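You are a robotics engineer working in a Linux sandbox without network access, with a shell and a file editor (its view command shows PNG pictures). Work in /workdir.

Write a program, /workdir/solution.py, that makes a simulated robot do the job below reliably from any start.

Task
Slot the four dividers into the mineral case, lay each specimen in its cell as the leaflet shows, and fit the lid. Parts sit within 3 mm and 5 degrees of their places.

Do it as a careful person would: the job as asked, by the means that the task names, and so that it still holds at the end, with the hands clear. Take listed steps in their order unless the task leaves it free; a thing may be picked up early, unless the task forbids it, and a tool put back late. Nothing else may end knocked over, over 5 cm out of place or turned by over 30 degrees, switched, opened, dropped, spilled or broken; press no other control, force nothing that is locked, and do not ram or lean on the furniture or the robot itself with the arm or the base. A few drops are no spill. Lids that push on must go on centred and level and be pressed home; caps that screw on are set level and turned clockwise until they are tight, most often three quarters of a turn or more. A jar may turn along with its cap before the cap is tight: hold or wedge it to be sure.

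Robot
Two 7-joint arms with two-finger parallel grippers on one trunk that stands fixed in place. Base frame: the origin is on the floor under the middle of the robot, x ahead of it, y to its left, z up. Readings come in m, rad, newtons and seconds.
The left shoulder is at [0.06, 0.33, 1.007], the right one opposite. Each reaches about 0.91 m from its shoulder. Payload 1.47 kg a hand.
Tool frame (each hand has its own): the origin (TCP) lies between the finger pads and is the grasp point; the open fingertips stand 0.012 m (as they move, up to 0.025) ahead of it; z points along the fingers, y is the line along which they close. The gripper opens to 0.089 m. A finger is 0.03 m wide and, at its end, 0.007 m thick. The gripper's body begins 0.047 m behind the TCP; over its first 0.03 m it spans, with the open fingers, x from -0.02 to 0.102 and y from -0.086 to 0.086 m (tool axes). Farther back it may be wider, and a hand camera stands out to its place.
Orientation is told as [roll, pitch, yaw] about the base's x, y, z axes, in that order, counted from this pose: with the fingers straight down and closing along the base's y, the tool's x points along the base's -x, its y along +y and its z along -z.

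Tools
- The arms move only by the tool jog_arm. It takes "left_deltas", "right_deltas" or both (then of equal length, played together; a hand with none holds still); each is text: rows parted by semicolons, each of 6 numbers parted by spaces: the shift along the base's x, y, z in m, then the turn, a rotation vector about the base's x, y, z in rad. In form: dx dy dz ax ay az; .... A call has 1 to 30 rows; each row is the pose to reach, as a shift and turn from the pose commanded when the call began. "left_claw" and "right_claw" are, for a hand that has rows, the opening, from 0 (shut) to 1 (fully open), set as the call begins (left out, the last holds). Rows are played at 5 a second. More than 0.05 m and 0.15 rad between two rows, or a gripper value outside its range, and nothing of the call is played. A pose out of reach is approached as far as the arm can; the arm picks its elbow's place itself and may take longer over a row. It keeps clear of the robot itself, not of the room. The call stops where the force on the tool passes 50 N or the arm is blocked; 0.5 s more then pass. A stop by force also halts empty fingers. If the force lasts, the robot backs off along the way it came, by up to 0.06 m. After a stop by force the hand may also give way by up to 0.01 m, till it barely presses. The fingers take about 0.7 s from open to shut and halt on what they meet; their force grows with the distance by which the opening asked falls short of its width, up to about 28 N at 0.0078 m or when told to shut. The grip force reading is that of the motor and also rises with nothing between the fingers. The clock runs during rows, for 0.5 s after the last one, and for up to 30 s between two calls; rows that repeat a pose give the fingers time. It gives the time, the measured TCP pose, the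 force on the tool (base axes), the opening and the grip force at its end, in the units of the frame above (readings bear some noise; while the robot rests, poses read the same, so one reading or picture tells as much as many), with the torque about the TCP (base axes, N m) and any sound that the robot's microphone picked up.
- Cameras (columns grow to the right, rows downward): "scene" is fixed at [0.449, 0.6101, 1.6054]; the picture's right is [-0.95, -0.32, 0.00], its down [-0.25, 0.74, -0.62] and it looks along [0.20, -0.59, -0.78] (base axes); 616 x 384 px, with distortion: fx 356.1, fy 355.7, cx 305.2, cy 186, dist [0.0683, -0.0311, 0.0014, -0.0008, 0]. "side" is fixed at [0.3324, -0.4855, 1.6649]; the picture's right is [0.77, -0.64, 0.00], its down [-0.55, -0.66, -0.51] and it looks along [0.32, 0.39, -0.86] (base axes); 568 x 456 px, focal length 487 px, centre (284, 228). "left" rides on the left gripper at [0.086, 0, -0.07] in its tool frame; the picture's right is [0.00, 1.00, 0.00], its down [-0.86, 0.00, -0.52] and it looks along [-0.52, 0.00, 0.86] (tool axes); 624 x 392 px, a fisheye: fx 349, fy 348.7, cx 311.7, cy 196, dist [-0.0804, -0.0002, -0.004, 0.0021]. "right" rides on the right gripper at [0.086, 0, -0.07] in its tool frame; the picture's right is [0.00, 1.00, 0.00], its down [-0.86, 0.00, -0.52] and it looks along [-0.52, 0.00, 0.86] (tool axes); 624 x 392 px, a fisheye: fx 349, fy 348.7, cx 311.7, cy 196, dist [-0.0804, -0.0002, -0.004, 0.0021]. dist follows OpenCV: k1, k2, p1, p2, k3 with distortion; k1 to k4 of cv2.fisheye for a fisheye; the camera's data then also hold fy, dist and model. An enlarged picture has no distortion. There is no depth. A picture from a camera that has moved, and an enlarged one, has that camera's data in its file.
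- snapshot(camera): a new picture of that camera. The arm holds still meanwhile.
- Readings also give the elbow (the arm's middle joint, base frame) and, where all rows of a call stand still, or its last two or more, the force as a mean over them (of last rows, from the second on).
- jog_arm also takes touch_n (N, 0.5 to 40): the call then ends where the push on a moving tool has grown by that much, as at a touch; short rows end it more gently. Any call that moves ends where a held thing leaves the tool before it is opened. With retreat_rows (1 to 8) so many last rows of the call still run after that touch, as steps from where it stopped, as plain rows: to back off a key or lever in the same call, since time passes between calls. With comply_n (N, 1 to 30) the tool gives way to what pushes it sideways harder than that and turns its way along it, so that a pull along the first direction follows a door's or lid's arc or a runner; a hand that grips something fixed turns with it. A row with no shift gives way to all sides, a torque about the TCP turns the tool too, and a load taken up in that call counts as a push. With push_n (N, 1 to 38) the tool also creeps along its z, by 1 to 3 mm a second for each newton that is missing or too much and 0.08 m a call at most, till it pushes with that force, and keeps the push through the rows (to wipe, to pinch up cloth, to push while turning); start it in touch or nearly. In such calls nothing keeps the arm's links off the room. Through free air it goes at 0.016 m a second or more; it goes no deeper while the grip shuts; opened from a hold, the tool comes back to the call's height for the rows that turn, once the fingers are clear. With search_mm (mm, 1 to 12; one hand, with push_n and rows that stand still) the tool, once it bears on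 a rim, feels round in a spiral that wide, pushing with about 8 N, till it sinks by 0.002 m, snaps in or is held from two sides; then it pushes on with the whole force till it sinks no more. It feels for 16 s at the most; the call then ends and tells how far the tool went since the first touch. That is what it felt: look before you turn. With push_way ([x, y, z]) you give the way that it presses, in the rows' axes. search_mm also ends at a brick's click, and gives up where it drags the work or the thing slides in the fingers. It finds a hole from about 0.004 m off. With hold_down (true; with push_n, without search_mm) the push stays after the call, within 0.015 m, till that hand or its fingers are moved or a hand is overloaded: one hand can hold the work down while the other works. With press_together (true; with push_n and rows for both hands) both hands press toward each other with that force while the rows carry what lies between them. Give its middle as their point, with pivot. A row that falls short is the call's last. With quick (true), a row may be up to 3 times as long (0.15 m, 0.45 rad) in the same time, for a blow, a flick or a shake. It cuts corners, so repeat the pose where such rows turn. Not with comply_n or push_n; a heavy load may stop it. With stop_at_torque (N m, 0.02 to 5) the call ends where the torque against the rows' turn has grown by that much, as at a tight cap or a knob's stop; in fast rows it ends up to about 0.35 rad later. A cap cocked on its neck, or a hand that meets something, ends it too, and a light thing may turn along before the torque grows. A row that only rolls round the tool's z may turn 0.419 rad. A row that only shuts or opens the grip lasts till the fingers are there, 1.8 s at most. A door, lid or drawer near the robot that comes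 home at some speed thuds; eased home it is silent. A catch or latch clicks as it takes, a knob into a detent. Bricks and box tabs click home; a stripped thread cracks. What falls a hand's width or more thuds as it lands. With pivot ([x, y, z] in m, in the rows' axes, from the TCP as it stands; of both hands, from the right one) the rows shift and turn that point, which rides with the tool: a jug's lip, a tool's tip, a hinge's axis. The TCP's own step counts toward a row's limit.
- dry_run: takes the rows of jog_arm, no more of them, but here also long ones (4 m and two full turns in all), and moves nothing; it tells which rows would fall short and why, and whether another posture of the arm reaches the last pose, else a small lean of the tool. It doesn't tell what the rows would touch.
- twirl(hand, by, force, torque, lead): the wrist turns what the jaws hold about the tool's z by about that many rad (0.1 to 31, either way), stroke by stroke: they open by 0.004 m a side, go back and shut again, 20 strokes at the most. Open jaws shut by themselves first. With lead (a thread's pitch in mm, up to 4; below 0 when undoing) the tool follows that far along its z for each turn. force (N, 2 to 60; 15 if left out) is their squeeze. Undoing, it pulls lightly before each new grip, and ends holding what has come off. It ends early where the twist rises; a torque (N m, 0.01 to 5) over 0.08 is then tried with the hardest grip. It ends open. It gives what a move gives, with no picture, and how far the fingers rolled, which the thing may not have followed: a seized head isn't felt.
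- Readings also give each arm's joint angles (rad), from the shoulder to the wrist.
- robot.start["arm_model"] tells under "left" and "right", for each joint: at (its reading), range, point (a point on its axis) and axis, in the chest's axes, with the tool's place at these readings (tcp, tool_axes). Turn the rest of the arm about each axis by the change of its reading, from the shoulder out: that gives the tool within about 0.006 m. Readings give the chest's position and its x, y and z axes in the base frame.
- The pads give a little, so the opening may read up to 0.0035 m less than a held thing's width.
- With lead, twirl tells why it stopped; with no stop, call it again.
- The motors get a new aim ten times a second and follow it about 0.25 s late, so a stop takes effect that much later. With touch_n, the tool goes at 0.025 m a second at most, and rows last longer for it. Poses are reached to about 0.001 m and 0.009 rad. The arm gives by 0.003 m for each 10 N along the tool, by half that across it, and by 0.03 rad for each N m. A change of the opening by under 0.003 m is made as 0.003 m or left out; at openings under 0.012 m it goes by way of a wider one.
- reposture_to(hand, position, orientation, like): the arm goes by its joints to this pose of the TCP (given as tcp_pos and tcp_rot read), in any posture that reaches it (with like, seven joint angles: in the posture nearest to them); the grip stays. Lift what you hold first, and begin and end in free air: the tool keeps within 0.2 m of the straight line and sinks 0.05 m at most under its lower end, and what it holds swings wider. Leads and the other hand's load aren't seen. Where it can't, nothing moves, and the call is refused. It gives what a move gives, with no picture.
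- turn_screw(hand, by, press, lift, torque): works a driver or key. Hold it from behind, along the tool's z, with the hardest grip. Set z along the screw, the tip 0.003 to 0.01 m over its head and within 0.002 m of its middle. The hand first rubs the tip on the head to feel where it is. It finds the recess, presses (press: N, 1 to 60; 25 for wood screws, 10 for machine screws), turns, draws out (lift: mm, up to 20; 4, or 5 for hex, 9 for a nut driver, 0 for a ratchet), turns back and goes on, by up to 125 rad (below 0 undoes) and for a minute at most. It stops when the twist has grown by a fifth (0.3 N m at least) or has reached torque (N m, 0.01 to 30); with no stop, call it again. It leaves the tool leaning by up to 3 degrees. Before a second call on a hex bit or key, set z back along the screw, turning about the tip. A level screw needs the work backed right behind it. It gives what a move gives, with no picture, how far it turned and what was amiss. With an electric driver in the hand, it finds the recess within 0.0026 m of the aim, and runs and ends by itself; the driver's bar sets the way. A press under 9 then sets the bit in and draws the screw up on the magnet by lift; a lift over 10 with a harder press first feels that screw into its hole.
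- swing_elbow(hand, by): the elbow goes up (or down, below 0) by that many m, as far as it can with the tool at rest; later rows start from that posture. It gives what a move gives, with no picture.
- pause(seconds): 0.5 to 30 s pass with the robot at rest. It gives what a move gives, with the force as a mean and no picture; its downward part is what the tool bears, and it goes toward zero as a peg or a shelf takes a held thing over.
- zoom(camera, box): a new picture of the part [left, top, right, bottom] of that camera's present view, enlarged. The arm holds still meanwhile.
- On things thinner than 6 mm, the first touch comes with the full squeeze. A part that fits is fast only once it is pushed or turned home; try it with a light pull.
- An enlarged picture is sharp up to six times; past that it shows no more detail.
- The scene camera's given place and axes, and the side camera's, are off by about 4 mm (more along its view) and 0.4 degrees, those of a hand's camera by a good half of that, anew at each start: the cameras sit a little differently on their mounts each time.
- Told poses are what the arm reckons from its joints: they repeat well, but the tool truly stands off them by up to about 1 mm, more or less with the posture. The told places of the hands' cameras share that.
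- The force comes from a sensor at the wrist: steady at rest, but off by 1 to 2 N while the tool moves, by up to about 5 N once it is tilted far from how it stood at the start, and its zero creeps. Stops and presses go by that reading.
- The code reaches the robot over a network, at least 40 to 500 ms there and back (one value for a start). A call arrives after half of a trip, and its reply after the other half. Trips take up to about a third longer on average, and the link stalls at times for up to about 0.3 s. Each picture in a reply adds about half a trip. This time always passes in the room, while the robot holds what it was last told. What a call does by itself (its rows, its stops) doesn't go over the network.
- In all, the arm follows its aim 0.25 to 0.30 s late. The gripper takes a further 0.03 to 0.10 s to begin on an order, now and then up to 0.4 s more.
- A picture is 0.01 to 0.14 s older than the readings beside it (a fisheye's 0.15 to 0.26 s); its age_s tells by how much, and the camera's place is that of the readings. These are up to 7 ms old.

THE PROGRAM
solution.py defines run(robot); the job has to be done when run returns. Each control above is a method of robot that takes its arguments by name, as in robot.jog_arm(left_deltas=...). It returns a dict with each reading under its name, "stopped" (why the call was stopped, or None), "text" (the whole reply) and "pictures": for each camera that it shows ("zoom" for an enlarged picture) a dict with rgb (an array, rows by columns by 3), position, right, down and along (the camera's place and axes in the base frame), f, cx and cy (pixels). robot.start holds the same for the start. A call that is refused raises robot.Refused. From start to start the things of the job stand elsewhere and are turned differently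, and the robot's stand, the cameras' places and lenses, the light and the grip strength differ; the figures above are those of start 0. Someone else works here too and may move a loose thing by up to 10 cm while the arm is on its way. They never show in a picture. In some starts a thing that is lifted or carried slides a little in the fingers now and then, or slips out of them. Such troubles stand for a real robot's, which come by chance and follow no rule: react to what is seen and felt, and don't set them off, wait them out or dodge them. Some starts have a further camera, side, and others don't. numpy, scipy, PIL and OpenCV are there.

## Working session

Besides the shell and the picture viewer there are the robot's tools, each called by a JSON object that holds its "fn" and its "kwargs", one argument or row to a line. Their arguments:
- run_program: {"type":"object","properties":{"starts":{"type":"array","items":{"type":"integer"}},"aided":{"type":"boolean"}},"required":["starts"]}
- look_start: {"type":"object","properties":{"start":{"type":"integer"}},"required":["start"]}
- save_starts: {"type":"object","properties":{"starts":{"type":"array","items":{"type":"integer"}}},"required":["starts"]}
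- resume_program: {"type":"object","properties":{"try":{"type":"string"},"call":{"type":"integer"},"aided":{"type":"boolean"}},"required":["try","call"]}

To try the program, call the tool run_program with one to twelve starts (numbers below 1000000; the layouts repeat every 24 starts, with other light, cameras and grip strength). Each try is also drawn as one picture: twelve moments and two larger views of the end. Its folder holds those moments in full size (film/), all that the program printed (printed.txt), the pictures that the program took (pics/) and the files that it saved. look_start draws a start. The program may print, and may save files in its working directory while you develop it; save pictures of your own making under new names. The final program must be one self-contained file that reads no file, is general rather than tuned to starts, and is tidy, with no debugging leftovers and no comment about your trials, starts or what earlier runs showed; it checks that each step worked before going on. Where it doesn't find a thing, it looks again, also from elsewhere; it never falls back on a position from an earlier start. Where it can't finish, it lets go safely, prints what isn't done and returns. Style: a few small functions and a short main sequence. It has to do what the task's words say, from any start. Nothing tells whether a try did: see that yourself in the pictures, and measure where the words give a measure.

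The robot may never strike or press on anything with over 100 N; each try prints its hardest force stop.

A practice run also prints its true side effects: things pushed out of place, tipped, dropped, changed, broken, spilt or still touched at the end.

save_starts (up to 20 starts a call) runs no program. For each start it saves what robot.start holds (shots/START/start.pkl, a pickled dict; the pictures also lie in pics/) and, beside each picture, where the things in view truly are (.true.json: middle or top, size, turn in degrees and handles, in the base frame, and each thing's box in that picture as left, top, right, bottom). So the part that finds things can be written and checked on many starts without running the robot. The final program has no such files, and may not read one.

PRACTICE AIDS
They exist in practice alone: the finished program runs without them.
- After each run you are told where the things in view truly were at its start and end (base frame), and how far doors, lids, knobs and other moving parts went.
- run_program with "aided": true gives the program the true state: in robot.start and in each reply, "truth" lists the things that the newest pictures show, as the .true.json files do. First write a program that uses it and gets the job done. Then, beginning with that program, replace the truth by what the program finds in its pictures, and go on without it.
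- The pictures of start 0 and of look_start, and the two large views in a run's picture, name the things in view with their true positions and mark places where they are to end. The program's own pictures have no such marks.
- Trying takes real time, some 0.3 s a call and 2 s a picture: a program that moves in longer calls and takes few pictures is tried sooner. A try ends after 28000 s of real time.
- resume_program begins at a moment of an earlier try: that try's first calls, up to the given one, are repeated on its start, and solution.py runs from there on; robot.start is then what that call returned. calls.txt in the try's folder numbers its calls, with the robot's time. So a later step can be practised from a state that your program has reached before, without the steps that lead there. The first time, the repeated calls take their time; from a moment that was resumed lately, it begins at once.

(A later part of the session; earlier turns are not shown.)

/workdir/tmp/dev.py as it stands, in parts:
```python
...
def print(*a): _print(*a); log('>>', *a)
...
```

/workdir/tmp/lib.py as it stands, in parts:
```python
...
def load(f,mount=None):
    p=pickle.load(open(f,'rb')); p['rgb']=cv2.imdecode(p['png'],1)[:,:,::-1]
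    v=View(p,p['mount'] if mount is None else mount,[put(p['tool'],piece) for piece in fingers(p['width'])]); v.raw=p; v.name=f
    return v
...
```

```bash
cd /workdir && cat tmp/dev.py tmp/dev2.py; cat tmp/hl.sh; cat tmp/mkres.py; df -h /workdir | tail -1
```

```text
# ---- development scaffolding
import pickle, time as _time
np.set_printoptions(suppress=True, linewidth=200)
_logf = open('log.txt', 'w'); _print = print
def log(*a): _print(*a, file=_logf, flush=True)
def print(*a): _print(*a); log('>>', *a)
TAG = ['v']; _count = [0]; LAST = {'calls': 0, 'truth': {}}
def _truth(reply):
    LAST['calls'] += 1
    if 'truth' in reply: LAST['truth'] = reply['truth']
_read = Arm.read
def _r(self, reply):
    LAST['reply'] = reply; self.reply = reply
    if reply is not self.robot.start: _truth(reply)
    return _read(self, reply)
Arm.read = _r
def _z(self, frame):
    self.zreply = self.robot.zoom(camera=self.side, box=frame)
    _truth(self.zreply)
    return self.zreply['pictures']['zoom']
Arm.zoom = _z
_look = Arm.look
def _l(self, point=None, span=None):
    v = _look(self, point, span); log('   c%d look' % LAST['calls'], _count[0] + 1, TAG[0])
    p = dict(self.zreply['pictures']['zoom']); rgb = p.pop('rgb')
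    p.update(png=cv2.imencode('.png', rgb[:, :, ::-1])[1], tool=self.pose, width=self.width, mount=self.mount, side=self.side, tag=TAG[0], point=np.array(point), truth=self.zreply.get('truth'))
    _count[0] += 1; v.name = '%03d_%s' % (_count[0], TAG[0])
    pickle.dump(p, open(v.name + '.pkl', 'wb'))
    return v
Arm.look = _l
_jog = Arm.jog
def _j(self, poses, width=None, **how):
    out = _jog(self, poses, width, **how); r = self.reply; T = poses[-1]
    extra = [l[:160] for l in r["text"].split("\n") if not l.startswith(("left_", "right_", "chest", "time_s", "truth")) and "allow a turn" not in l]
    log('   c%d t%.0f' % (LAST['calls'], r['time_s']), self.side[0], len(poses), T[:3, 3].round(4), attitude(T).round(2), 'err', ((self.pose - T)[:3, 3] * 1e3).round(1), (turn_of(self.pose @ inv(T)) * 1e3).round(0), 'F', r[self.side + '_ft_force'], 'w', self.width, r[self.side + '_grasp_force'], 'q', np.round(r[self.side + '_joint angles'], 1), {k: v for k, v in how.items()} or '', '' if out else 'SHORT', extra or '')
    return out
Arm.jog = _j

# ---- development scaffolding 2
def _fmt(T): return 'None' if T is None else '%s yaw %.1f tilt %.1f' % ((T[:3, 3] * 1e3).round(1), np.degrees(yaw_of(T)), np.degrees(np.arccos(min(1, T[2, 2]))))
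def _true(part):
    t = LAST['truth']; t = t.get('things', []) if isinstance(t, dict) else t
    key = 'mineral' if part.name == 'case' else part.name.split(' ', 1)[-1]
    c = [x for x in t if key in x['name']]
    if not c or part.pose is None: return ''
    x = min(c, key=lambda x: norm(np.array(x['centre']) - part.pose[:3, 3]))
    return 'TRUE %s yaw %s tilt %s' % (x['centre'], x['yaw'] + 90, x.get('tilt'))
def _wrap(cls, name, after, tag=None):
    f = getattr(cls, name)
    def g(self, *a, **k):
        old = TAG[0]
        if tag: TAG[0] = tag + ('_' + a[0].name.replace(' ', '')[:8] if a and hasattr(a[0], 'name') else '')
        t0 = _time.process_time(); out = f(self, *a, **k); TAG[0] = old
        s = after(self, out, *a, **k)
        if s: log(s, '(%.0fs)' % (_time.process_time() - t0))
        return out
    setattr(cls, name, g)
def _off(job, part):
    D = min((inv(job.case.pose @ p) @ part.pose for p in part.places), key=lambda D: norm(turn_of(D)))
    return 'off %s mm %s deg' % ((D[:3, 3] * 1e3).round(1), np.degrees(turn_of(D)).round(1))
def _dump(job):
    state = {t.name: t.pose for t in job.things + [job.board]}
    state.update(mounts=[a.mount for a in job.arms], holders=job.holders, seated=[t.name for t in job.done], looks=_count[0], truth=LAST['truth'])
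    pickle.dump(state, open('state_%04d.pk' % _count[0], 'wb'))
_wrap(Part, 'best', lambda s, o, v, g, *k: '  best %s %s support %.2f d %s %s' % (s.name, _fmt(o[0]), o[1], ((o[0] - s.pose)[:3, 3] * 1e3).round(1), np.degrees(turn_of(o[0] @ inv(s.pose))).round(1)))
_wrap(Specimen, 'measure', lambda s, o, v, *k: '  fit %s %s support %.2f' % (s.name, _fmt(o[0]), o[1]))
_wrap(Part, 'refine', lambda s, o, v, k: '  refine %s %s support %.2f d %s %s' % (s.name, _fmt(o[0]), o[1], ((o[0] - s.pose)[:3, 3] * 1e3).round(1), np.degrees(turn_of(o[0] @ inv(s.pose))).round(1)))
_wrap(Job, 'survey', lambda s, o: 'SURVEY ' + '; '.join('%s %s' % (t.name, None if t.pose is None else t.pose[:2, 3].round(3)) for t in s.things), 'survey')
_wrap(Job, 'sweep', lambda s, o: 'SWEEP', 'sweep')
_wrap(Job, 'calibrate', lambda s, o, a: 'CALIB %s %s %s %s case %s' % (a.side, o, (a.mount[:3, 3] * 1e3).round(1), (turn_of(a.mount) * 1e3).round(1), _fmt(s.case.pose)), 'calib')
_wrap(Job, 'measure', lambda s, o, p: (_dump(s), 'MEASURE %s %s %s %s %s' % (p.name, o, _fmt(p.pose), _true(p), _off(s, p) if hasattr(p, 'places') and s.inside(p.pose) else ''))[1], 'meas')
_wrap(Job, 'route', lambda s, o, p: 'ROUTE %s %s %s cost %.1f w %.1f+%.1f take %s hold %s' % (p.name, o.arm.side, 'seat' if s.inside(o.goal) else 'REST %s' % o.goal[:3, 3].round(3), o.cost, o.width * 1e3, (o.opening - o.width) * 1e3, attitude(p.pose @ o.take).round(2), attitude(o.goal @ o.hold).round(2)))
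_wrap(Job, 'take', lambda s, o, p, m: 'TAKE %s %s width %.1f (%.1f)' % (p.name, o, m.arm.width * 1e3, m.width * 1e3), 'take')
_wrap(Job, 'sight', lambda s, o, a: (_dump(s), 'SIGHT %s %s %s %s' % (a.load.name, o, _fmt(a.load.pose), _true(a.load)) if a.load else 'SIGHT lost')[1], 'sight')
_wrap(Job, 'aim', lambda s, o, a, g: '  aim None' if o is None else '  aim off %s gap %.1f' % (((inv(g) @ o @ a.grip)[:3, 3] * 1e3).round(1), clearance(hand(o[None], a.width + a.load.release), s.solids(a.load))[0] * 1e3))
_wrap(Arm, 'feel', lambda s, o, g, f, *k: '  feel %.0fN left %.1f' % (f, o * 1e3))
_wrap(Job, 'rake', lambda s, o, p: 'RAKE %s %s' % (p.name, _fmt(p.pose)))
_wrap(Job, 'put_down', lambda s, o, *a: 'PUTDOWN')
_wrap(Job, 'carry', lambda s, o, p, m: 'CARRY %s %s' % (p.name, _off(s, p)))
_wrap(Job, 'install', lambda s, o, p: (_dump(s), 'INSTALL %s %s call %d t %.0f' % (p.name, o, LAST['calls'], LAST['reply']['time_s']))[1])

_install = Job.install
_BUDGET = [260]
def _limited(self, part):
    self.limit = LAST['calls'] + _BUDGET[0]
    return _install(self, part)
Job.install = _limited
_locate = Job.locate
Job.locate = lambda self, part: LAST['calls'] < getattr(self, 'limit', 1e9) and _locate(self, part)

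_DROPS = {}
_lay = Job.lay
def _drop(self, arm, goal):
    plan = _DROPS.get(arm.load.name)
    if not plan or not self.inside(goal): return _lay(self, arm, goal)
    where = plan.pop(0); end = self.aim(arm, goal); part = arm.load
    if end is None: return False
    if np.ndim(where): mid = nudge(arm.over(end), (put(self.case.pose, (*where, 0)) - (end @ arm.grip)[:3, 3]) * (1, 1, 0))
    else: mid = blend(arm.over(arm.aim), arm.over(end), where)
    way = (mid - arm.aim)[:3, 3] * (1, 1, 0)
    self.use(arm).move(arm.over(arm.aim), mid)
    log('DROP', part.name, where, _fmt(part.pose))
    arm.open_to(arm.width + 0.014)
    arm.move(nudge(mid, 0.025 * way / norm(way) + 0.002 * UP), width=0)
    arm.open_to(0)
    return not arm.load
Job.lay = _drop
#!/bin/bash
# high-level log: hl.sh RUN FROM_PATTERN N
awk -v p="$2" '$0~p{f=1} f' /workdir/runs/$1/log.txt | grep -v '^   c\|^  best\|^  fit\|^  aim off\|^  refine [^c]\|^SWEEP' | grep -v '^  refine case.*support 0.[5-9].* d \[ *-\?[01]\.[0-9]* *-\?[01]\.' | sed 's/ divider//; s/  */ /g; s/\[ /[/g; s/ ([0-9]*s)//' | cut -c1-170 | head -${3:-60}
"""mkres.py RUN CALL: writes tmp/res.py with the job state of that run at that call"""
import sys,re,glob,pickle,base64
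run,call=sys.argv[1],int(sys.argv[2])
looks=[int(m[2]) for m in re.finditer(r'c(\d+) look (\d+)',open(f'/workdir/runs/{run}/log.txt').read()) if int(m[1])<=call]
f=[s for s in sorted(glob.glob(f'/workdir/runs/{run}/state_*.pk')) if int(s[-7:-3])<=max(looks)][-1]
st=pickle.load(open(f,'rb')); st.pop('truth')
print(f,st['seated'])
open('/workdir/tmp/res.py','w').write('''
import base64
_STATE = pickle.loads(base64.b64decode(%r))
class _Robot:
    def __init__(self, robot):
        self._r = robot; self.start = dict(robot.start)
        for k, v in robot.pause(seconds=0.5).items(): self.start[k] = v
        self.start['pictures'] = {s: robot.snapshot(camera=s)['pictures'][s] for s in ('left', 'right')}
    def __getattr__(self, k): return getattr(self._r, k)
def resumed(robot):
    job = Job(_Robot(robot))
    for t in job.things + [job.board]: t.pose = _STATE[t.name]
    for a, m in zip(job.arms, _STATE['mounts']): a.mount = m
    job.holders = _STATE['holders']; job.case_known = True; job.anchor = job.case.pose
    for t in job.things:
        if t.name in _STATE['seated']: job.seat(t)
    return job
'''%base64.b64encode(pickle.dumps(st)))
/dev/vda        252G   11G   71G  14% /
```

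```bash
cd /workdir && for s in 21 22 23 24 25 26 27 40; do echo "== $s"; grep -h '^>> plan' runs/023_start$s/log.txt | cut -c1-300; grep -h '^INSTALL.*False\|^DROP\|^RAKE\|^PUTDOWN' runs/023_start$s/log.txt | cut -c1-120 | head -12; grep -n 'TAKE.*True' runs/023_start$s/log.txt | awk '{w=$(NF-2); e=$(NF-1); gsub(/[()]/,"",e); if (w-e>1.5||w-e<-1.5) print}'; done
```

```text
== 21
>> plan {'right short divider': [0.09], 'obsidian': [0.67], 'calcite': [0.72]} {'far long divider': [0.012, 0.046, -0.031], 'take right short divider': [-0.007, 0.053, 0.126]}
PUTDOWN (1s)
DROP right short divider 0.08961577087432135 [ 760.7 -187.8  815.3] yaw -98.1 tilt 1.7
DROP obsidian 0.6692761982955084 [650.8  -6.8 813.4] yaw 1.5 tilt 0.2
DROP calcite 0.7230164110158595 [622.2 -66.9 812.9] yaw -4.8 tilt 0.3
PUTDOWN (3s)
INSTALL amethyst False call 1347 t 4301 (126s)
944:TAKE obsidian True width 40.8 (37.2) (0s)
1458:TAKE amethyst True width 30.0 (27.5) (0s)
== 22
>> plan {'right short divider': [0.62], 'sulphur': [0.65], 'rhodonite': [0.82]} {'sulphur': [0.015, 0.005, 0.001], 'take calcite': [0.012, 0.029, 0.047]}
DROP right short divider 0.6150540339651251 [712.2 -66.4 814.9] yaw -145.3 tilt 1.0
DROP sulphur 0.6528366711492998 [700.1 -84.7 813.6] yaw 1.2 tilt 0.1
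PUTDOWN (1s)
DROP rhodonite 0.8181074514243442 [607.7  78.8 813.2] yaw -0.2 tilt 0.5
INSTALL rhodonite False call 977 t 3007 (222s)
907:TAKE rhodonite True width 41.3 (36.4) (0s)
1044:TAKE rhodonite True width 39.2 (36.8) (0s)
1182:TAKE rhodonite True width 36.5 (34.8) (0s)
== 23
>> plan {'far long divider': [0.52], 'rhodonite': [0.96], 'sodalite': [0.73]} {'quartz': [-0.006, 0.005, 0.025], 'take malachite': [0.0, 0.05, 0.038]}
DROP far long divider 0.5182943109140115 [630.2  83.  814.9] yaw -89.8 tilt 0.1
PUTDOWN (1s)
RAKE far long divider [493.1 241.4 742.2] yaw -89.7 tilt 89.5 (4s)
PUTDOWN (1s)
DROP sodalite 0.7303946854033133 [678.1 -98.9 813.4] yaw -1.5 tilt 0.2
PUTDOWN (1s)
PUTDOWN (1s)
INSTALL sodalite False call 697 t 2051 (217s)
584:TAKE sodalite True width 37.6 (34.0) (0s)
== 24
>> plan {'near long divider': [0.5], 'amethyst': [0.9], 'malachite': [0.69]} {'lid': [-0.012, -0.039, 0.084], 'take far long divider': [0.004, -0.058, -0.02]}
PUTDOWN (1s)
DROP near long divider 0.49654163589878436 [617.5 137.5 814.5] yaw -89.8 tilt 0.3
DROP malachite 0.6946383396229676 [680.6 -47.3 813. ] yaw -0.7 tilt 0.2
INSTALL malachite False call 644 t 2054 (216s)
549:TAKE malachite True width 33.5 (29.9) (0s)
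== 25
>> plan {'left short divider': [0.44], 'malachite': [0.68], 'amethyst': [0.71]} {'quartz': [0.017, 0.03, 0.138], 'take sulphur': [-0.01, 0.046, -0.126]}
PUTDOWN (1s)
PUTDOWN (2s)
DROP left short divider 0.4378368052477704 [ 729.6 -178.3  815.3] yaw -129.2 tilt 1.3
RAKE left short divider [ 762.6 -177.   756.2] yaw -142.7 tilt 125.6 (4s)
DROP malachite 0.6841102441838443 [ 691.3 -108.4  812.8] yaw -33.6 tilt 0.1
PUTDOWN (1s)
PUTDOWN (1s)
INSTALL malachite False call 611 t 1944 (166s)
567:TAKE malachite True width 38.8 (35.3) (0s)
595:TAKE malachite True width 38.0 (34.9) (0s)
== 26
>> plan {'far long divider': [0.25], 'quartz': [0.77], 'sulphur': [0.7], 'lid': [0.78]} {'near long divider': [-0.023, 0.003, 0.106], 'take rhodonite': [0.009, 0.021, -0.056]}
DROP far long divider 0.2515068779464759 [589.1 251.9 814.9] yaw -89.7 tilt 0.2
PUTDOWN (1s)
DROP quartz 0.7697176250959962 [722.5 -61.1 813.5] yaw -38.9 tilt 0.5
DROP sulphur 0.6992487777573628 [637.2   2.6 813.3] yaw -0.1 tilt 0.2
PUTDOWN (2s)
INSTALL sulphur False call 773 t 2482 (139s)
94:TAKE far long divider True width 8.5 (4.0) (0s)
810:TAKE sulphur True width 36.5 (34.0) (0s)
== 27
>> plan {'far long divider': [0.46], 'calcite': [0.61], 'sodalite': [0.88], 'lid': [0.63]} {'malachite': [0.021, -0.021, -0.141], 'take sodalite': [-0.007, -0.055, 0.134]}
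DROP far long divider 0.46287390350554924 [620.5  48.3 814.9] yaw -89.8 tilt 0.3
PUTDOWN (1s)
DROP sodalite 0.8789141781420056 [677.8 -70.3 813.6] yaw 7.2 tilt 0.1
PUTDOWN (2s)
PUTDOWN (1s)
DROP calcite 0.608541197112816 [ 623.4 -238.6  813.3] yaw -6.2 tilt 0.3
PUTDOWN (1s)
PUTDOWN (1s)
PUTDOWN (1s)
PUTDOWN (1s)
PUTDOWN (1s)
PUTDOWN (1s)
620:TAKE sodalite True width 36.7 (34.7) (0s)
== 40
>> plan {'near long divider': [0.35], 'sodalite': [0.98], 'quartz': [0.91]} {'sodalite': [0.021, -0.004, 0.056], 'take left short divider': [0.015, -0.011, -0.038]}
DROP near long divider 0.3505838643576718 [659.1  27.7 815.8] yaw -90.0 tilt 0.3
DROP quartz 0.9085685073014007 [ 766.4 -183.5  813.8] yaw -0.6 tilt 0.3
RAKE quartz [ 775.9 -205.3  765.8] yaw -42.4 tilt 175.1 (2s)
RAKE quartz [ 776.7 -207.2  766.5] yaw -45.1 tilt 175.2 (2s)
RAKE quartz [ 771.8 -205.2  766.5] yaw -50.4 tilt 175.2 (2s)
RAKE quartz [ 771.9 -206.9  766.2] yaw -43.3 tilt 175.3 (3s)
RAKE quartz [ 777.4 -206.9  766.3] yaw -44.3 tilt 175.2 (2s)
RAKE quartz [ 776.9 -207.1  766.2] yaw -45.1 tilt 175.1 (2s)
RAKE quartz [ 771.9 -207.   766.9] yaw -48.5 tilt 175.1 (2s)
RAKE quartz [ 771.8 -206.9  766.6] yaw -47.1 tilt 175.2 (2s)
RAKE quartz [ 776.7 -206.7  766.6] yaw -49.2 tilt 175.1 (2s)
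RAKE quartz [ 777.5 -212.9  767.1] yaw -54.2 tilt 175.0 (2s)
```

```bash
cd /workdir && tmp/hl.sh 023_start27 "^DROP calcite" 70; grep -h 'TAKE.*True' runs/02[0-3]*/log.txt | awk '{w=$(NF-2); e=$(NF-1); gsub(/[()]/,"",e); k=(e<5)?"face":(e==24.0)?"edge":(e==21.5)?"lid":"stone"; printf "%s %.0f\n", k, (w-e)*2}' | sort | uniq -c | sort -k2,2 -k3,3n | awk '{printf "%s %.1f:%d  ", $2, $3/2, $1}'
```

```text
DROP calcite 0.608541197112816 [623.4 -238.6 813.3] yaw -6.2 tilt 0.3
CARRY calcite off [3.2 -52.5 -0. ] mm [-0. 0.2 -6.5] deg
MEASURE calcite True [665. -236.6 757.9] yaw 9.9 tilt 170.0 TRUE [0.666, -0.237, 0.757] yaw 28.0 tilt 170
ROUTE calcite right REST [0.554 -0.264 0.76 ] cost 1.8 w 34.4+21.8 take [-2.04 -0.27 -0.26] hold [-2.24 0.18 -0.13]
 refine calcite [664.9 -237.3 757.7] yaw 10.0 tilt 170.1 support 0.84 d [-0.1 -0.6 -0.2] [-0. 0.1 0. ]
 feel 3N left 0.7
TAKE calcite True width 34.3 (34.4)
 feel 2N left 2.3
CARRY calcite off [-66.3 -101.3 -7.3] mm [-22. 139.4 -0. ] deg
MEASURE calcite True [559.6 -260.2 757.8] yaw -1.3 tilt 170.2 TRUE [0.56, -0.261, 0.757] yaw 17.0 tilt 170
ROUTE calcite right REST [0.552 0.176 0.764] cost 3.7 w 36.0+11.4 take [0.25 -0.29 -0.13] hold [0.18 1.09 0.04]
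 refine calcite [559.4 -260.2 757.9] yaw -1.0 tilt 170.2 support 0.76 d [-0.2 0. 0.1] [-0. -0. 0.7]
 feel 3N left 0.8
TAKE calcite True width 35.5 (36.0)
 feel 2N left 27.0
 feel 2N left 27.2
 feel 2N left 3.0
PUTDOWN
CARRY calcite off [-59.9 -98. -9.1] mm [-24.6 168.2 0.9] deg
MEASURE calcite True [560.3 -259.8 758.1] yaw -0.6 tilt 170.2 TRUE [0.561, -0.26, 0.757] yaw 16.0 tilt 170
ROUTE calcite right REST [0.552 0.176 0.764] cost 6.0 w 36.1+17.1 take [0.11 -0.58 -0.14] hold [0.09 0.8 0.06]
 refine calcite [560. -259.9 758. ] yaw 1.6 tilt 170.1 support 0.78 d [-0.3 -0.1 -0. ] [0.2 -0. -0.3]
 feel 3N left 0.5
TAKE calcite True width 36.0 (36.1)
 feel 2N left 28.0
 feel 2N left 28.3
 feel 2N left 3.0
PUTDOWN
CARRY calcite off [-60.3 -97. -9. ] mm [-22.5 168.2 0.1] deg
MEASURE calcite True [560.7 -259.4 758.2] yaw -4.2 tilt 170.3 TRUE [0.561, -0.26, 0.757] yaw 16.0 tilt 170
ROUTE calcite right REST [0.552 0.176 0.764] cost 2.3 w 36.1+22.3 take [0.09 -0.55 -0.11] hold [0.05 0.84 0.03]
 refine calcite [559.9 -259.8 757.6] yaw -1.4 tilt 170.3 support 0.75 d [-0.7 -0.4 -0.6] [0.2 0. 0. ]
 feel 3N left 0.3
TAKE calcite True width 36.0 (36.1)
 feel 2N left 27.0
 feel 2N left 27.4
 feel 2N left 2.5
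PUTDOWN
CARRY calcite off [-59.1 -96.6 -9.3] mm [-22.6 168.7 0.4] deg
MEASURE calcite True [561.6 -259. 758. ] yaw 1.1 tilt 170.1 TRUE [0.562, -0.26, 0.757] yaw 16.0 tilt 170
ROUTE calcite right REST [0.552 0.176 0.764] cost 3.0 w 36.2+21.0 take [0.09 -0.31 -0.14] hold [0.02 1.08 0.04]
 refine calcite [561.5 -258.9 758. ] yaw 1.9 tilt 170.0 support 0.79 d [-0.1 0.1 -0. ] [0.1 -0.1 0.4]
 feel 3N left 0.4
TAKE calcite True width 36.0 (36.2)
 feel 2N left 26.2
 feel 2N left 26.2
 feel 2N left 3.3
PUTDOWN
CARRY calcite off [-57.6 -96.6 -8.8] mm [-22.4 168.2 1.3] deg
MEASURE calcite True [562.9 -258.9 757.9] yaw -4.0 tilt 170.3 TRUE [0.563, -0.259, 0.757] yaw 15.0 tilt 170
ROUTE calcite right REST [0.552 0.176 0.764] cost 3.3 w 35.9+23.6 take [0.08 -0.6 -0.08] hold [0.1 0.79 0.09]
 refine calcite [562. -259.3 757.5] yaw -1.1 tilt 170.2 support 0.80 d [-0.9 -0.5 -0.4] [0.2 -0. 0. ]
 feel 3N left 0.7
TAKE calcite True width 35.5 (35.9)
 feel 2N left 28.0
 feel 2N left 28.2
 feel 2N left 2.3
PUTDOWN
CARRY calcite off [-57.6 -96.1 -9.8] mm [-21.1 168.9 -0. ] deg
MEASURE calcite True [563.3 -259. 758.1] yaw -5.1 tilt 170.3 TRUE [0.564, -0.259, 0.757] yaw 16.0 tilt 170
ROUTE calcite right REST [0.552 0.176 0.764] cost 2.2 w 36.0+19.1 take [0.13 -0.5 -0.1 ] hold [0.09 0.89 0.02]
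 refine calcite [563.1 -259.2 757.9] yaw -1.3 tilt 170.2 support 0.77 d [-0.2 -0.2 -0.2] [0.3 -0.1 -0. ]
 feel 3N left 0.9
TAKE calcite True width 35.5 (36.0)
 feel 2N left 26.7
 feel 2N left 26.7
 feel 2N left 2.6
PUTDOWN
CARRY calcite off [-56.9 -96.6 -9.3] mm [-22. 168.6 -0.1] deg
MEASURE calcite True [563.8 -259.1 758.3] yaw -6.5 tilt 170.3 TRUE [0.564, -0.259, 0.757] yaw 15.0 tilt 170
face -3.0:1  face -1.0:3  face -0.5:81  face -0.0:94  face 0.0:135  face 0.5:11  face 1.0:1  face 1.5:2  face 2.0:1  face 2.5:3  face 3.0:1  face 3.5:4  face 4.5:1  face 5.0:1  
```

```bash
cd /workdir && grep '^SURVEY' runs/023_start27/log.txt; python3 - <<'E'
import pickle,glob
f=sorted(glob.glob('runs/023_start27/state_*.pk'))[-3]
s=pickle.load(open(f,'rb'))
print(s['lid'][:3,3], s['board'][:3,3]); 
for h in s['holders']: print(h.mean(0).round(3),end=' ')
print()
t=s['truth']; t=t.get('things',t) if isinstance(t,dict) else t
for x in t: print(x['name'],x['centre'])
E
cat runs/023_start27/printed.txt | tail -30 | cut -c1-200; ls runs/023_start27/film | head -20
```

```text
SURVEY case [ 0.672 -0.092]; lid [0.726 0.174]; far long divider [0.546 0.172]; near long divider [0.586 0.168]; left short divider [ 0.812 -0.36 ]; right short divider [ 0.77  -0.362]; jasper [ 0.634 -0.432]; malachite [ 0.564 -0.282]; quartz [ 0.722 -0.492]; sodalite [ 0.7   -0.374]; sulphur [ 0.596 -0.49 ]; amethyst [ 0.564 -0.432]; rhodonite [ 0.564 -0.358]; obsidian [ 0.644 -0.288]; calcite [ 0.632 -0.358] (21s)
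[0.726 0.174 0.761] [ 0.68323678 -0.09312138  0.74817364]
[0.546 0.248 0.752] [0.546 0.097 0.752] [0.586 0.244 0.752] [0.586 0.093 0.752] [ 0.812 -0.296  0.752] [ 0.812 -0.423  0.752] [ 0.77  -0.298  0.752] [ 0.77  -0.425  0.752] 
mineral case [0.675, -0.094, 0.767]
long divider [0.706, -0.094, 0.768]
short divider [0.545, 0.113, 0.766]
long divider [0.542, 0.158, 0.76]
short divider [0.588, 0.17, 0.768]
jasper specimen [0.738, -0.026, 0.767]
malachite specimen [0.738, -0.095, 0.767]
quartz specimen [0.739, -0.162, 0.767]
sodalite specimen [0.677, -0.026, 0.767]
sulphur specimen [0.678, -0.095, 0.767]
amethyst specimen [0.678, -0.162, 0.767]
rhodonite specimen [0.619, -0.028, 0.767]
obsidian specimen [0.617, -0.096, 0.767]
calcite specimen [0.568, -0.26, 0.757]
glazed case lid [0.729, 0.175, 0.764]
blue craft board [0.684, -0.095, 0.748]
plan {'far long divider': [0.46], 'calcite': [0.61], 'sodalite': [0.88], 'lid': [0.63]} {'malachite': [0.021, -0.021, -0.141], 'take sodalite': [-0.007, -0.055, 0.134]}
Not in place: calcite, lid
00_0s.png
01_84s.png
02_166s.png
03_278s.png
04_451s.png
05_710s.png
06_1085s.png
07_1348s.png
08_1669s.png
09_2086s.png
10_2575s.png
11_3027s.png
```

```bash
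cd /workdir && tmp/hl.sh 023_start27 "^SURVEY" 110 | grep -v '^ feel\|^ refine' | cut -c1-200; ls runs/023_start27/*.png
```

```text
SURVEY case [0.672 -0.092]; lid [0.726 0.174]; far long [0.546 0.172]; near long divider [0.586 0.168]; left short divider [0.812 -0.36 ]; right short divider [0.77 -0.36
CALIB right True [0.3 0.8 0.1] [3.1 2.1 -0.8] case [675. -94.3 748. ] yaw 0.2 tilt 0.0
CALIB left True [-1.4 0.7 -2.7] [2.5 2. -0. ] case [673.4 -94.7 748. ] yaw 0.2 tilt 0.0
MEASURE far long True [548.3 170.4 759.7] yaw -89.8 tilt 0.3 TRUE [0.55, 0.17, 0.76] yaw 0.0 tilt 0
ROUTE far long right seat cost 0.6 w 4.0+24.0 take [1.57 -0. 0.18] hold [1.57 -0. 0.18]
TAKE far long True width 4.0 (4.0)
DROP far long 0.46287390350554924 [620.5 48.3 814.9] yaw -89.8 tilt 0.3
CARRY far long off [-120.1 -69.3 0. ] mm [0. 0. -0.1] deg
MEASURE far long True [624.3 55.4 778. ] yaw -96.6 tilt 92.7 TRUE [0.626, 0.056, 0.778] yaw 9.0 tilt 92
ROUTE far long left REST [0.633 0. 0.87 ] cost 4.3 w 24.0+24.0 take [1.73 -0. -0.27] hold [0. 0. -0.79]
TAKE far long True width 24.0 (24.0)
CARRY far long off [94.9 69.4 101.1] mm [-35.1 -35.5 84.6] deg
ROUTE far long right seat cost 4.0 w 4.0+17.2 take [-0.04 0.1 0.79] hold [1.57 -0. 0.1 ]
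TAKE far long True width 4.0 (4.0)
SIGHT far long True [703.5 -94.1 815.1] yaw -89.9 tilt 0.3 TRUE [0.703, -0.095, 0.815] yaw 0.0 tilt 0
CARRY far long off [-0.4 0.5 -0.2] mm [0. 0. -0.1] deg
MEASURE far long True [704.5 -94.1 768.2] yaw -89.7 tilt 0.1 TRUE [0.705, -0.095, 0.768] yaw 0.0 tilt 0 off [-0.4 -0.2 -0.3] mm [-0.1 0.1 0.1] deg
INSTALL far long True call 109 t 349
MEASURE near long True [588.3 169.6 760.1] yaw -89.7 tilt 0.5 TRUE [0.59, 0.17, 0.76] yaw 0.0 tilt 0
ROUTE near long left seat cost 0.4 w 4.0+22.4 take [-1.56 -0.01 -0.2 ] hold [-1.57 0. -0.2 ]
TAKE near long True width 4.0 (4.0)
SIGHT near long True [644.2 -94.8 815. ] yaw -89.8 tilt 0.4 TRUE [0.645, -0.095, 0.815] yaw 0.0 tilt 0
CARRY near long off [1.2 0.2 -0.3] mm [-0.2 -0.3 0. ] deg
MEASURE near long True [643.9 -95. 768.3] yaw -89.4 tilt 0.1 TRUE [0.645, -0.095, 0.768] yaw 0.0 tilt 0 off [0.9 -0.1 -0.2] mm [0. 0.1 0.2] deg
INSTALL near long True call 149 t 472
MEASURE left short True [810. -359. 760.4] yaw -89.8 tilt 0.1 TRUE [0.81, -0.36, 0.76] yaw 0.0 tilt 0
ROUTE left short right seat cost 2.9 w 4.0+23.5 take [-1.58 0.17 -0.14] hold [0.01 0.14 0. ]
TAKE left short True width 4.0 (4.0)
SIGHT left short True [673.7 -60.1 814.6] yaw 0.4 tilt 0.3 TRUE [0.674, -0.06, 0.815] yaw 90.0 tilt 0
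SIGHT left short True [672.5 -60.6 815.9] yaw 0.4 tilt 0.6 TRUE [0.672, -0.061, 0.816] yaw 90.0 tilt 0
CARRY left short off [-0. 0.4 -0.8] mm [-0.1 -0. 0.1] deg
MEASURE left short True [673.2 -60.1 768.3] yaw 0.5 tilt 0.5 TRUE [0.672, -0.061, 0.768] yaw 90.0 tilt 0 off [0.1 0.2 -0.2] mm [0.5 0. 0.2] deg
INSTALL left short True call 200 t 602
MEASURE right short True [768.2 -359.8 760.7] yaw -89.9 tilt 0.2 TRUE [0.768, -0.36, 0.76] yaw 0.0 tilt 0
ROUTE right short right seat cost 0.9 w 4.0+23.9 take [-1.57 0.03 -0.15] hold [0.01 0.15 0. ]
TAKE right short True width 4.0 (4.0)
SIGHT right short True [674.1 -128.7 814.8] yaw 0.3 tilt 0.7 TRUE [0.674, -0.129, 0.814] yaw 90.0 tilt 0
CARRY right short off [0.3 0.3 -0.3] mm [0. 0. -0.1] deg
MEASURE right short True [673.4 -128.1 768. ] yaw 0.5 tilt 0.7 TRUE [0.672, -0.129, 0.768] yaw 90.0 tilt 0 off [0.4 0.1 -0.5] mm [0.7 -0. 0.2] deg
INSTALL right short True call 232 t 697
MEASURE jasper True [629.8 -432.8 759. ] yaw 4.9 tilt 0.6 TRUE [0.63, -0.433, 0.759] yaw 5.0 tilt 0
ROUTE jasper right seat cost 2.9 w 32.8+20.4 take [0.65 0.15 0.04] hold [0.57 0.14 0.03]
TAKE jasper True width 32.4 (32.8)
SIGHT jasper True [735.1 -25.5 813.6] yaw -0.1 tilt 0.3 TRUE [0.736, -0.026, 0.814] yaw 0.0 tilt 1
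CARRY jasper off [0.3 0.8 -0.2] mm [-0.4 0.1 0.2] deg
MEASURE jasper True [735.7 -26.9 767.2] yaw -0.6 tilt 0.3 TRUE [0.736, -0.028, 0.767] yaw 0.0 tilt 0 off [0.2 -0.4 0.2] mm [-0.3 0. -1. ] deg
INSTALL jasper True call 261 t 773
MEASURE malachite True [561.3 -284.2 758.9] yaw 27.0 tilt 0.3 TRUE [0.562, -0.285, 0.759] yaw 27.0 tilt 0
ROUTE malachite right seat cost 4.0 w 34.7+18.2 take [1.17 0.02 0.02] hold [0.7 0.03 0.01]
TAKE malachite True width 34.8 (34.7)
SHIFT case [0.021 -0.021 -0.141]
SIGHT malachite False [756.5 -124.4 813.3] yaw -7.6 tilt 0.3 TRUE [0.757, -0.125, 0.813] yaw -8.0 tilt 0
PUTDOWN
CARRY malachite off [-171.4 -184.7 -7.9] mm [0.1 -0. 34.6] deg
MEASURE malachite True [561.3 -283.9 759.2] yaw 25.8 tilt 0.3 TRUE [0.561, -0.284, 0.759] yaw 26.0 tilt 0
MEASURE case False [693.9 -115.9 748. ] yaw -7.8 tilt 0.0 TRUE [0.673, -0.095, 0.767] yaw 0.0 tilt 0
MEASURE case True [671.3 -95.1 748. ] yaw 0.2 tilt 0.0 TRUE [0.673, -0.095, 0.767] yaw 0.0 tilt 0
ROUTE malachite right seat cost 4.3 w 34.8+19.7 take [1.13 0.09 0. ] hold [0.68 0.08 -0.04]
TAKE malachite True width 34.8 (34.8)
SIGHT malachite True [733.6 -95.1 813. ] yaw -1.8 tilt 1.4 TRUE [0.734, -0.095, 0.813] yaw -1.0 tilt 0
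CARRY malachite off [0.1 -0.3 -0.3] mm [0.1 0.2 -0.3] deg
MEASURE malachite True [734.1 -95.9 767.1] yaw 0.4 tilt 0.3 TRUE [0.735, -0.097, 0.767] yaw 1.0 tilt 0 off [-1. -1.2 0.1] mm [-0.3 0.2 -0. ] deg
INSTALL malachite True call 340 t 995
MEASURE quartz True [724.1 -496.4 753.3] yaw -85.8 tilt 28.3 TRUE [0.724, -0.497, 0.754] yaw -87.0 tilt 28
ROUTE quartz right seat cost 3.1 w 33.4+20.8 take [-2.09 0.05 0.38] hold [-0.57 0.12 0.05]
TAKE quartz True width 33.1 (33.4)
SIGHT quartz True [735.3 -162.6 813.2] yaw 0.2 tilt 1.1 TRUE [0.735, -0.163, 0.813] yaw 0.0 tilt 0
CARRY quartz off [0.8 -0.2 -0.3] mm [-0.1 0.2 -0.1] deg
MEASURE quartz True [735.6 -162.9 767.1] yaw 1.0 tilt 0.7 TRUE [0.735, -0.164, 0.767] yaw 1.0 tilt 0 off [0.1 0.2 0.1] mm [0. 0.7 0.7] deg
INSTALL quartz True call 368 t 1073
MEASURE sodalite True [697.7 -376.2 757.9] yaw 58.8 tilt 0.6 TRUE [0.698, -0.376, 0.759] yaw 59.0 tilt 0
ROUTE sodalite right seat cost 2.2 w 33.8+14.5 take [-2.69 -0.04 0.05] hold [2.57 0.01 0.06]
SHIFT sodalite [-0.007 -0.055 0.134]
TAKE sodalite False width 48.4 (33.8)
CARRY sodalite off [13.6 -403.8 -9.1] mm [0.6 -0.2 66.2] deg
MEASURE sodalite False [690.7 -431.2 757.9] yaw 66.5 tilt 0.6 TRUE [0.698, -0.376, 0.759] yaw 59.0 tilt 0
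MEASURE sodalite True [698.2 -375.7 758.6] yaw 58.8 tilt 0.7 TRUE [0.698, -0.376, 0.759] yaw 59.0 tilt 0
ROUTE sodalite right seat cost 2.4 w 33.9+12.5 take [-2.69 0.01 0.04] hold [2.57 0.03 0.02]
runs/023_start27/film.png
```

```bash
cd /workdir && tmp/hl.sh 023_start27 "^DROP sodalite" 70 | grep -v '^ refine' | cut -c1-200
```

```text
DROP sodalite 0.8789141781420056 [677.8 -70.3 813.6] yaw 7.2 tilt 0.1
CARRY sodalite off [0.9 -17.3 -0. ] mm [0.2 0.1 6.8] deg
MEASURE sodalite True [660.8 -77.8 772.2] yaw 43.3 tilt 62.5 TRUE [0.661, -0.079, 0.773] yaw 61.0 tilt 62 off [-14.5 -50.9 5.2] mm [54.2 -33.9 38.5] deg
ROUTE sodalite right REST [0.552 0.156 0.759] cost 3.9 w 34.7+10.2 take [1.58 0.01 1.05] hold [0.74 -0.13 0.09]
 feel 3N left 0.6
TAKE sodalite True width 36.7 (34.7)
 feel 2N left 37.4
 feel 2N left 37.9
 feel 2N left 10.1
PUTDOWN
CARRY sodalite off [37.8 -235.9 -0.8] mm [-1.6 -0.4 -0.2] deg
MEASURE sodalite True [724.7 -254.9 758.7] yaw -36.9 tilt 0.7 TRUE [0.725, -0.255, 0.759] yaw -37.0 tilt 0
ROUTE sodalite right seat cost 2.2 w 33.5+22.7 take [-1.28 0.05 0.05] hold [-0.63 -0. 0.08]
 feel 3N left 0.7
TAKE sodalite True width 33.1 (33.5)
SIGHT sodalite True [674.5 -27.3 813.5] yaw 1.2 tilt 1.0 TRUE [0.675, -0.028, 0.813] yaw 1.0 tilt 1
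 feel 2N left 2.7
CARRY sodalite off [0.6 0.2 -0.3] mm [-0. 0.3 -0.3] deg
MEASURE sodalite True [676.7 -25.9 766.3] yaw 0.3 tilt 0.8 TRUE [0.677, -0.026, 0.767] yaw 1.0 tilt 0 off [-1.2 0. -0.7] mm [-0.3 -0.8 -0.4] deg
INSTALL sodalite True call 475 t 1379
MEASURE sulphur True [592.7 -493.5 756.1] yaw 27.1 tilt 34.3 TRUE [0.593, -0.494, 0.755] yaw 32.0 tilt 35
ROUTE sulphur right REST [0.552 0.156 0.759] cost 0.8 w 32.7+16.1 take [1.39 0.1 0.57] hold [0.95 0.04 -0.05]
 feel 3N left 0.3
TAKE sulphur True width 32.9 (32.7)
 feel 2N left 27.9
 feel 2N left 27.6
 feel 2N left 3.2
PUTDOWN
CARRY sulphur off [-90.4 -399.1 -10.8] mm [33.1 -10.6 25.8] deg
MEASURE sulphur True [592.3 -492.9 755.7] yaw 28.3 tilt 31.4 TRUE [0.593, -0.493, 0.755] yaw 33.0 tilt 31
ROUTE sulphur right seat cost 4.5 w 33.0+15.6 take [1.31 0.06 0.42] hold [0.84 -0. -0.14]
 feel 3N left 0.4
TAKE sulphur True width 32.9 (33.0)
SIGHT sulphur True [678.4 -94.2 813.6] yaw 0.2 tilt 0.5 TRUE [0.679, -0.095, 0.814] yaw 1.0 tilt 1
 feel 2N left 2.1
CARRY sulphur off [-0.5 -0.1 -0.9] mm [-0. 0.1 -0. ] deg
MEASURE sulphur True [677.6 -93.9 767.1] yaw 0.9 tilt 0.0 TRUE [0.678, -0.095, 0.767] yaw 1.0 tilt 0 off [-1.1 -0.6 0.1] mm [0. -0. 0.1] deg
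INSTALL sulphur True call 531 t 1556
MEASURE amethyst True [560.9 -432.5 758.5] yaw -12.1 tilt 0.1 TRUE [0.561, -0.432, 0.759] yaw -12.0 tilt 0
ROUTE amethyst right seat cost 3.8 w 35.2+17.6 take [0.3 -0.04 -0.01] hold [0.52 -0.04 -0.02]
 feel 3N left 0.6
TAKE amethyst True width 35.2 (35.2)
SIGHT amethyst True [679.1 -161.6 813.5] yaw 1.6 tilt 0.7 TRUE [0.679, -0.162, 0.813] yaw 0.0 tilt 0
 feel 2N left 3.0
CARRY amethyst off [0.1 0.6 0. ] mm [-0.3 -0.3 0.6] deg
MEASURE amethyst True [677.8 -161.8 766.9] yaw -0.5 tilt 0.5 TRUE [0.678, -0.162, 0.767] yaw 0.0 tilt 0 off [-1.2 -0.2 -0.1] mm [0.1 -0.5 -1.2] deg
INSTALL amethyst True call 560 t 1632
MEASURE rhodonite True [561.2 -359.1 759. ] yaw -14.0 tilt 0.2 TRUE [0.561, -0.36, 0.759] yaw -14.0 tilt 0
ROUTE rhodonite right seat cost 3.5 w 34.2+14.5 take [2.29 0.05 0.15] hold [2.55 0.01 0.16]
 feel 3N left 0.6
TAKE rhodonite True width 34.0 (34.2)
SIGHT rhodonite True [617.4 -27. 812.7] yaw 0.1 tilt 0.5 TRUE [0.618, -0.028, 0.813] yaw 0.0 tilt 1
 feel 2N left 2.4
CARRY rhodonite off [0.4 -0.5 -0.6] mm [0.2 -0.2 -0.1] deg
MEASURE rhodonite True [618.4 -26.8 767. ] yaw 0.6 tilt 0.2 TRUE [0.619, -0.028, 0.767] yaw 0.0 tilt 0 off [0.4 -1.1 -0. ] mm [0. 0.2 -0.2] deg
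INSTALL rhodonite True call 589 t 1701
MEASURE obsidian True [641.8 -289.2 759.2] yaw -12.3 tilt 0.7 TRUE [0.641, -0.289, 0.759] yaw -13.0 tilt 0
ROUTE obsidian right seat cost 3.7 w 34.2+22.8 take [0.38 0. 0.06] hold [0.61 -0. 0.06]
 feel 3N left 0.9
TAKE obsidian True width 33.6 (34.2)
SIGHT obsidian True [618.1 -92.8 813.9] yaw -1.3 tilt 1.9 TRUE [0.617, -0.094, 0.814] yaw 1.0 tilt 2
 feel 2N left 3.9
CARRY obsidian off [-0.3 0.2 0.9] mm [-0.1 -0.1 -0.2] deg
MEASURE obsidian True [616.6 -95.1 766.6] yaw 3.5 tilt 0.6 TRUE [0.617, -0.096, 0.767] yaw 3.0 tilt 0 off [-1.6 -1.3 -0.4] mm [0.4 0.5 2.9] deg
INSTALL obsidian True call 620 t 1781
MEASURE calcite True [630.3 -359.1 759.2] yaw -16.6 tilt 0.1 TRUE [0.63, -0.36, 0.759] yaw -17.0 tilt 0
ROUTE calcite right seat cost 2.7 w 31.6+12.8 take [0.47 -0.02 -0.06] hold [0.77 0. -0.06]
 feel 3N left 0.3
```

View /workdir/runs/023_start27/film.png

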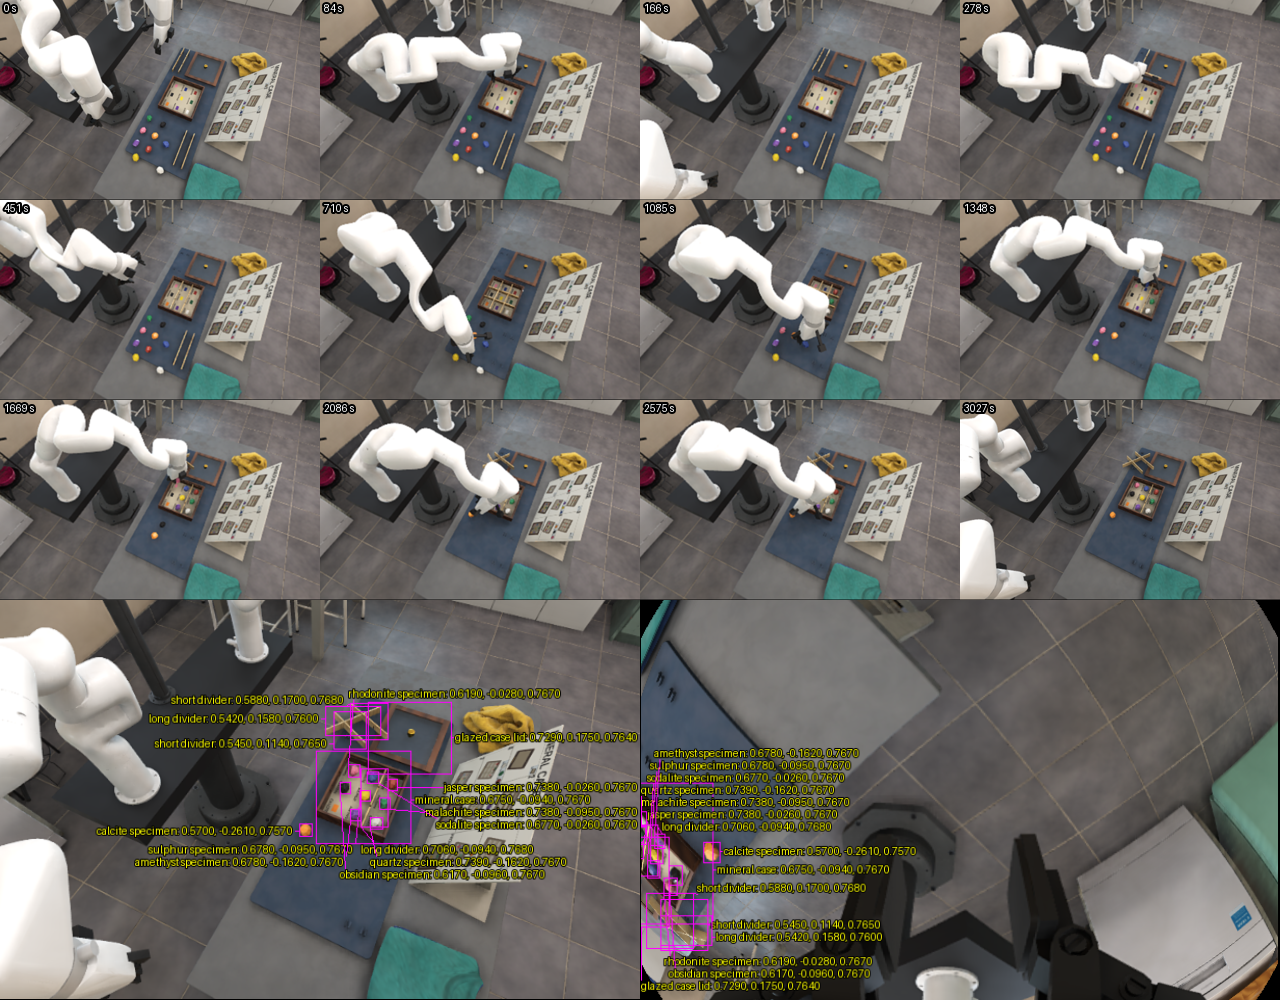

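```bash
cd /workdir && cat tmp/v2.py tmp/sub.py; sed -n 1,40p tmp/bench.py
```

```text
exec(open('/workdir/tmp/bench.py').read())
run=sys.argv[1]; name=sys.argv[2]; ims=[]
for n in map(int,sys.argv[3:]):
    j=restore(f'runs/{run}/state_{n:04d}.pk'); part=[t for t in j.things if t.name.startswith(name)][0]
    v=load(glob.glob(f'runs/{run}/{n:03d}_*.pkl')[0]); v=j.upon(part,[v])[0]
    im=overlay(v,part.pose,part.marks,0.001); px=v.pixels(part.bodies()[0]); lo=np.maximum(px.min(0)-40,0).astype(int); hi=(px.max(0)+40).astype(int)
    ims+=[im[lo[1]:hi[1],lo[0]:hi[0]],bgr(v)[lo[1]:hi[1],lo[0]:hi[0]]]
grid(ims,2,'tmp/v1.png',1.3)
def sub(f,*pairs):
    f='/workdir/'+f; s=open(f).read()
    for a,b in zip(pairs[::2],pairs[1::2]):
        assert s.count(a)==1,(f,a,s.count(a)); s=s.replace(a,b)
    open(f,'w').write(s)
def between(f,a,b,new):
    f='/workdir/'+f; s=open(f).read(); assert s.count(a)==1,(a,s.count(a)); i=s.index(a); k=s.index(b,i) if b else len(s)
    open(f,'w').write(s[:i]+new+s[k:])
exec(open('/workdir/tmp/lib.py').read()); exec(open('/workdir/src/job.py').read())
import re
class FakeJob(Job):
    def __init__(self):
        self.board, self.case, self.lid = Board(), Case(), Lid()
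        self.dividers = [Divider("far long divider", 0.207, (0.03, 0), np.pi / 2), Divider("near long divider", 0.207, (-0.03, 0), np.pi / 2),
                         Divider("left short divider", 0.183, (0, 0.034), 0), Divider("right short divider", 0.183, (0, -0.034), 0)]
        self.specimens = [Specimen(name, self.case) for name in SPECIMENS]
        self.things = [self.case, self.lid, *self.dividers, *self.specimens]
def restore(f):
    st=pickle.load(open(f,'rb')); j=FakeJob()
    for t in j.things+[j.board]: t.pose=st[t.name]
    j.holders=st['holders']; j.seated={t:inv(j.case.pose)@t.pose for t in j.things if t.name in st["seated"]}; j.st=st; j.anchor=j.case.pose; j.done=set(j.seated)
    return j
def truths(t,part):
    t=t.get('things',[]) if isinstance(t,dict) else (t or [])
    key='mineral' if part.name=='case' else part.name.split(' ',1)[-1]
    return [x for x in t if key in x['name']]
def cases(run,kind):
    """(job, part, views, truth) for every measure of that kind in a run"""
    files=sorted(glob.glob(f'/workdir/runs/{run}/*.pkl'),key=lambda f:int(os.path.basename(f).split('_')[0]))
    states=sorted(glob.glob(f'/workdir/runs/{run}/state_*.pk')); i=0
    while i<len(files):
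        n,_,tag=os.path.basename(files[i])[:-4].partition('_')
        if not tag.startswith('meas_'): i+=1; continue
        group=files[i:i+3]; i+=3
        st=[s for s in states if int(s[-7:-3])>=int(n)+2]
        if not st: break
        end=int(st[0][-7:-3])
        if run>='015': i+=end-int(n)-2
        elif i<len(files) and files[i].split('/')[-1][4:]==files[i-1].split('/')[-1][4:] and int(n) not in (153,165): i+=1
        j=restore(st[0]); part=[t for t in j.things if t.name.replace(' ','')[:8]==tag[5:]][0]
        if not isinstance(part,kind): continue
        views=[load(f) for f in group]
        c=truths(views[-1].raw['truth'],part)
        tr=min(c,key=lambda x:norm(np.array(x['centre'])-part.pose[:3,3])) if c else None
        yield j,part,views,tr,int(n)
def fmt(T): return '%s yaw %.1f tilt %.1f' % ((T[:3, 3] * 1e3).round(1), np.degrees(yaw_of(T)), np.degrees(np.arccos(min(1, T[2, 2]))))
```

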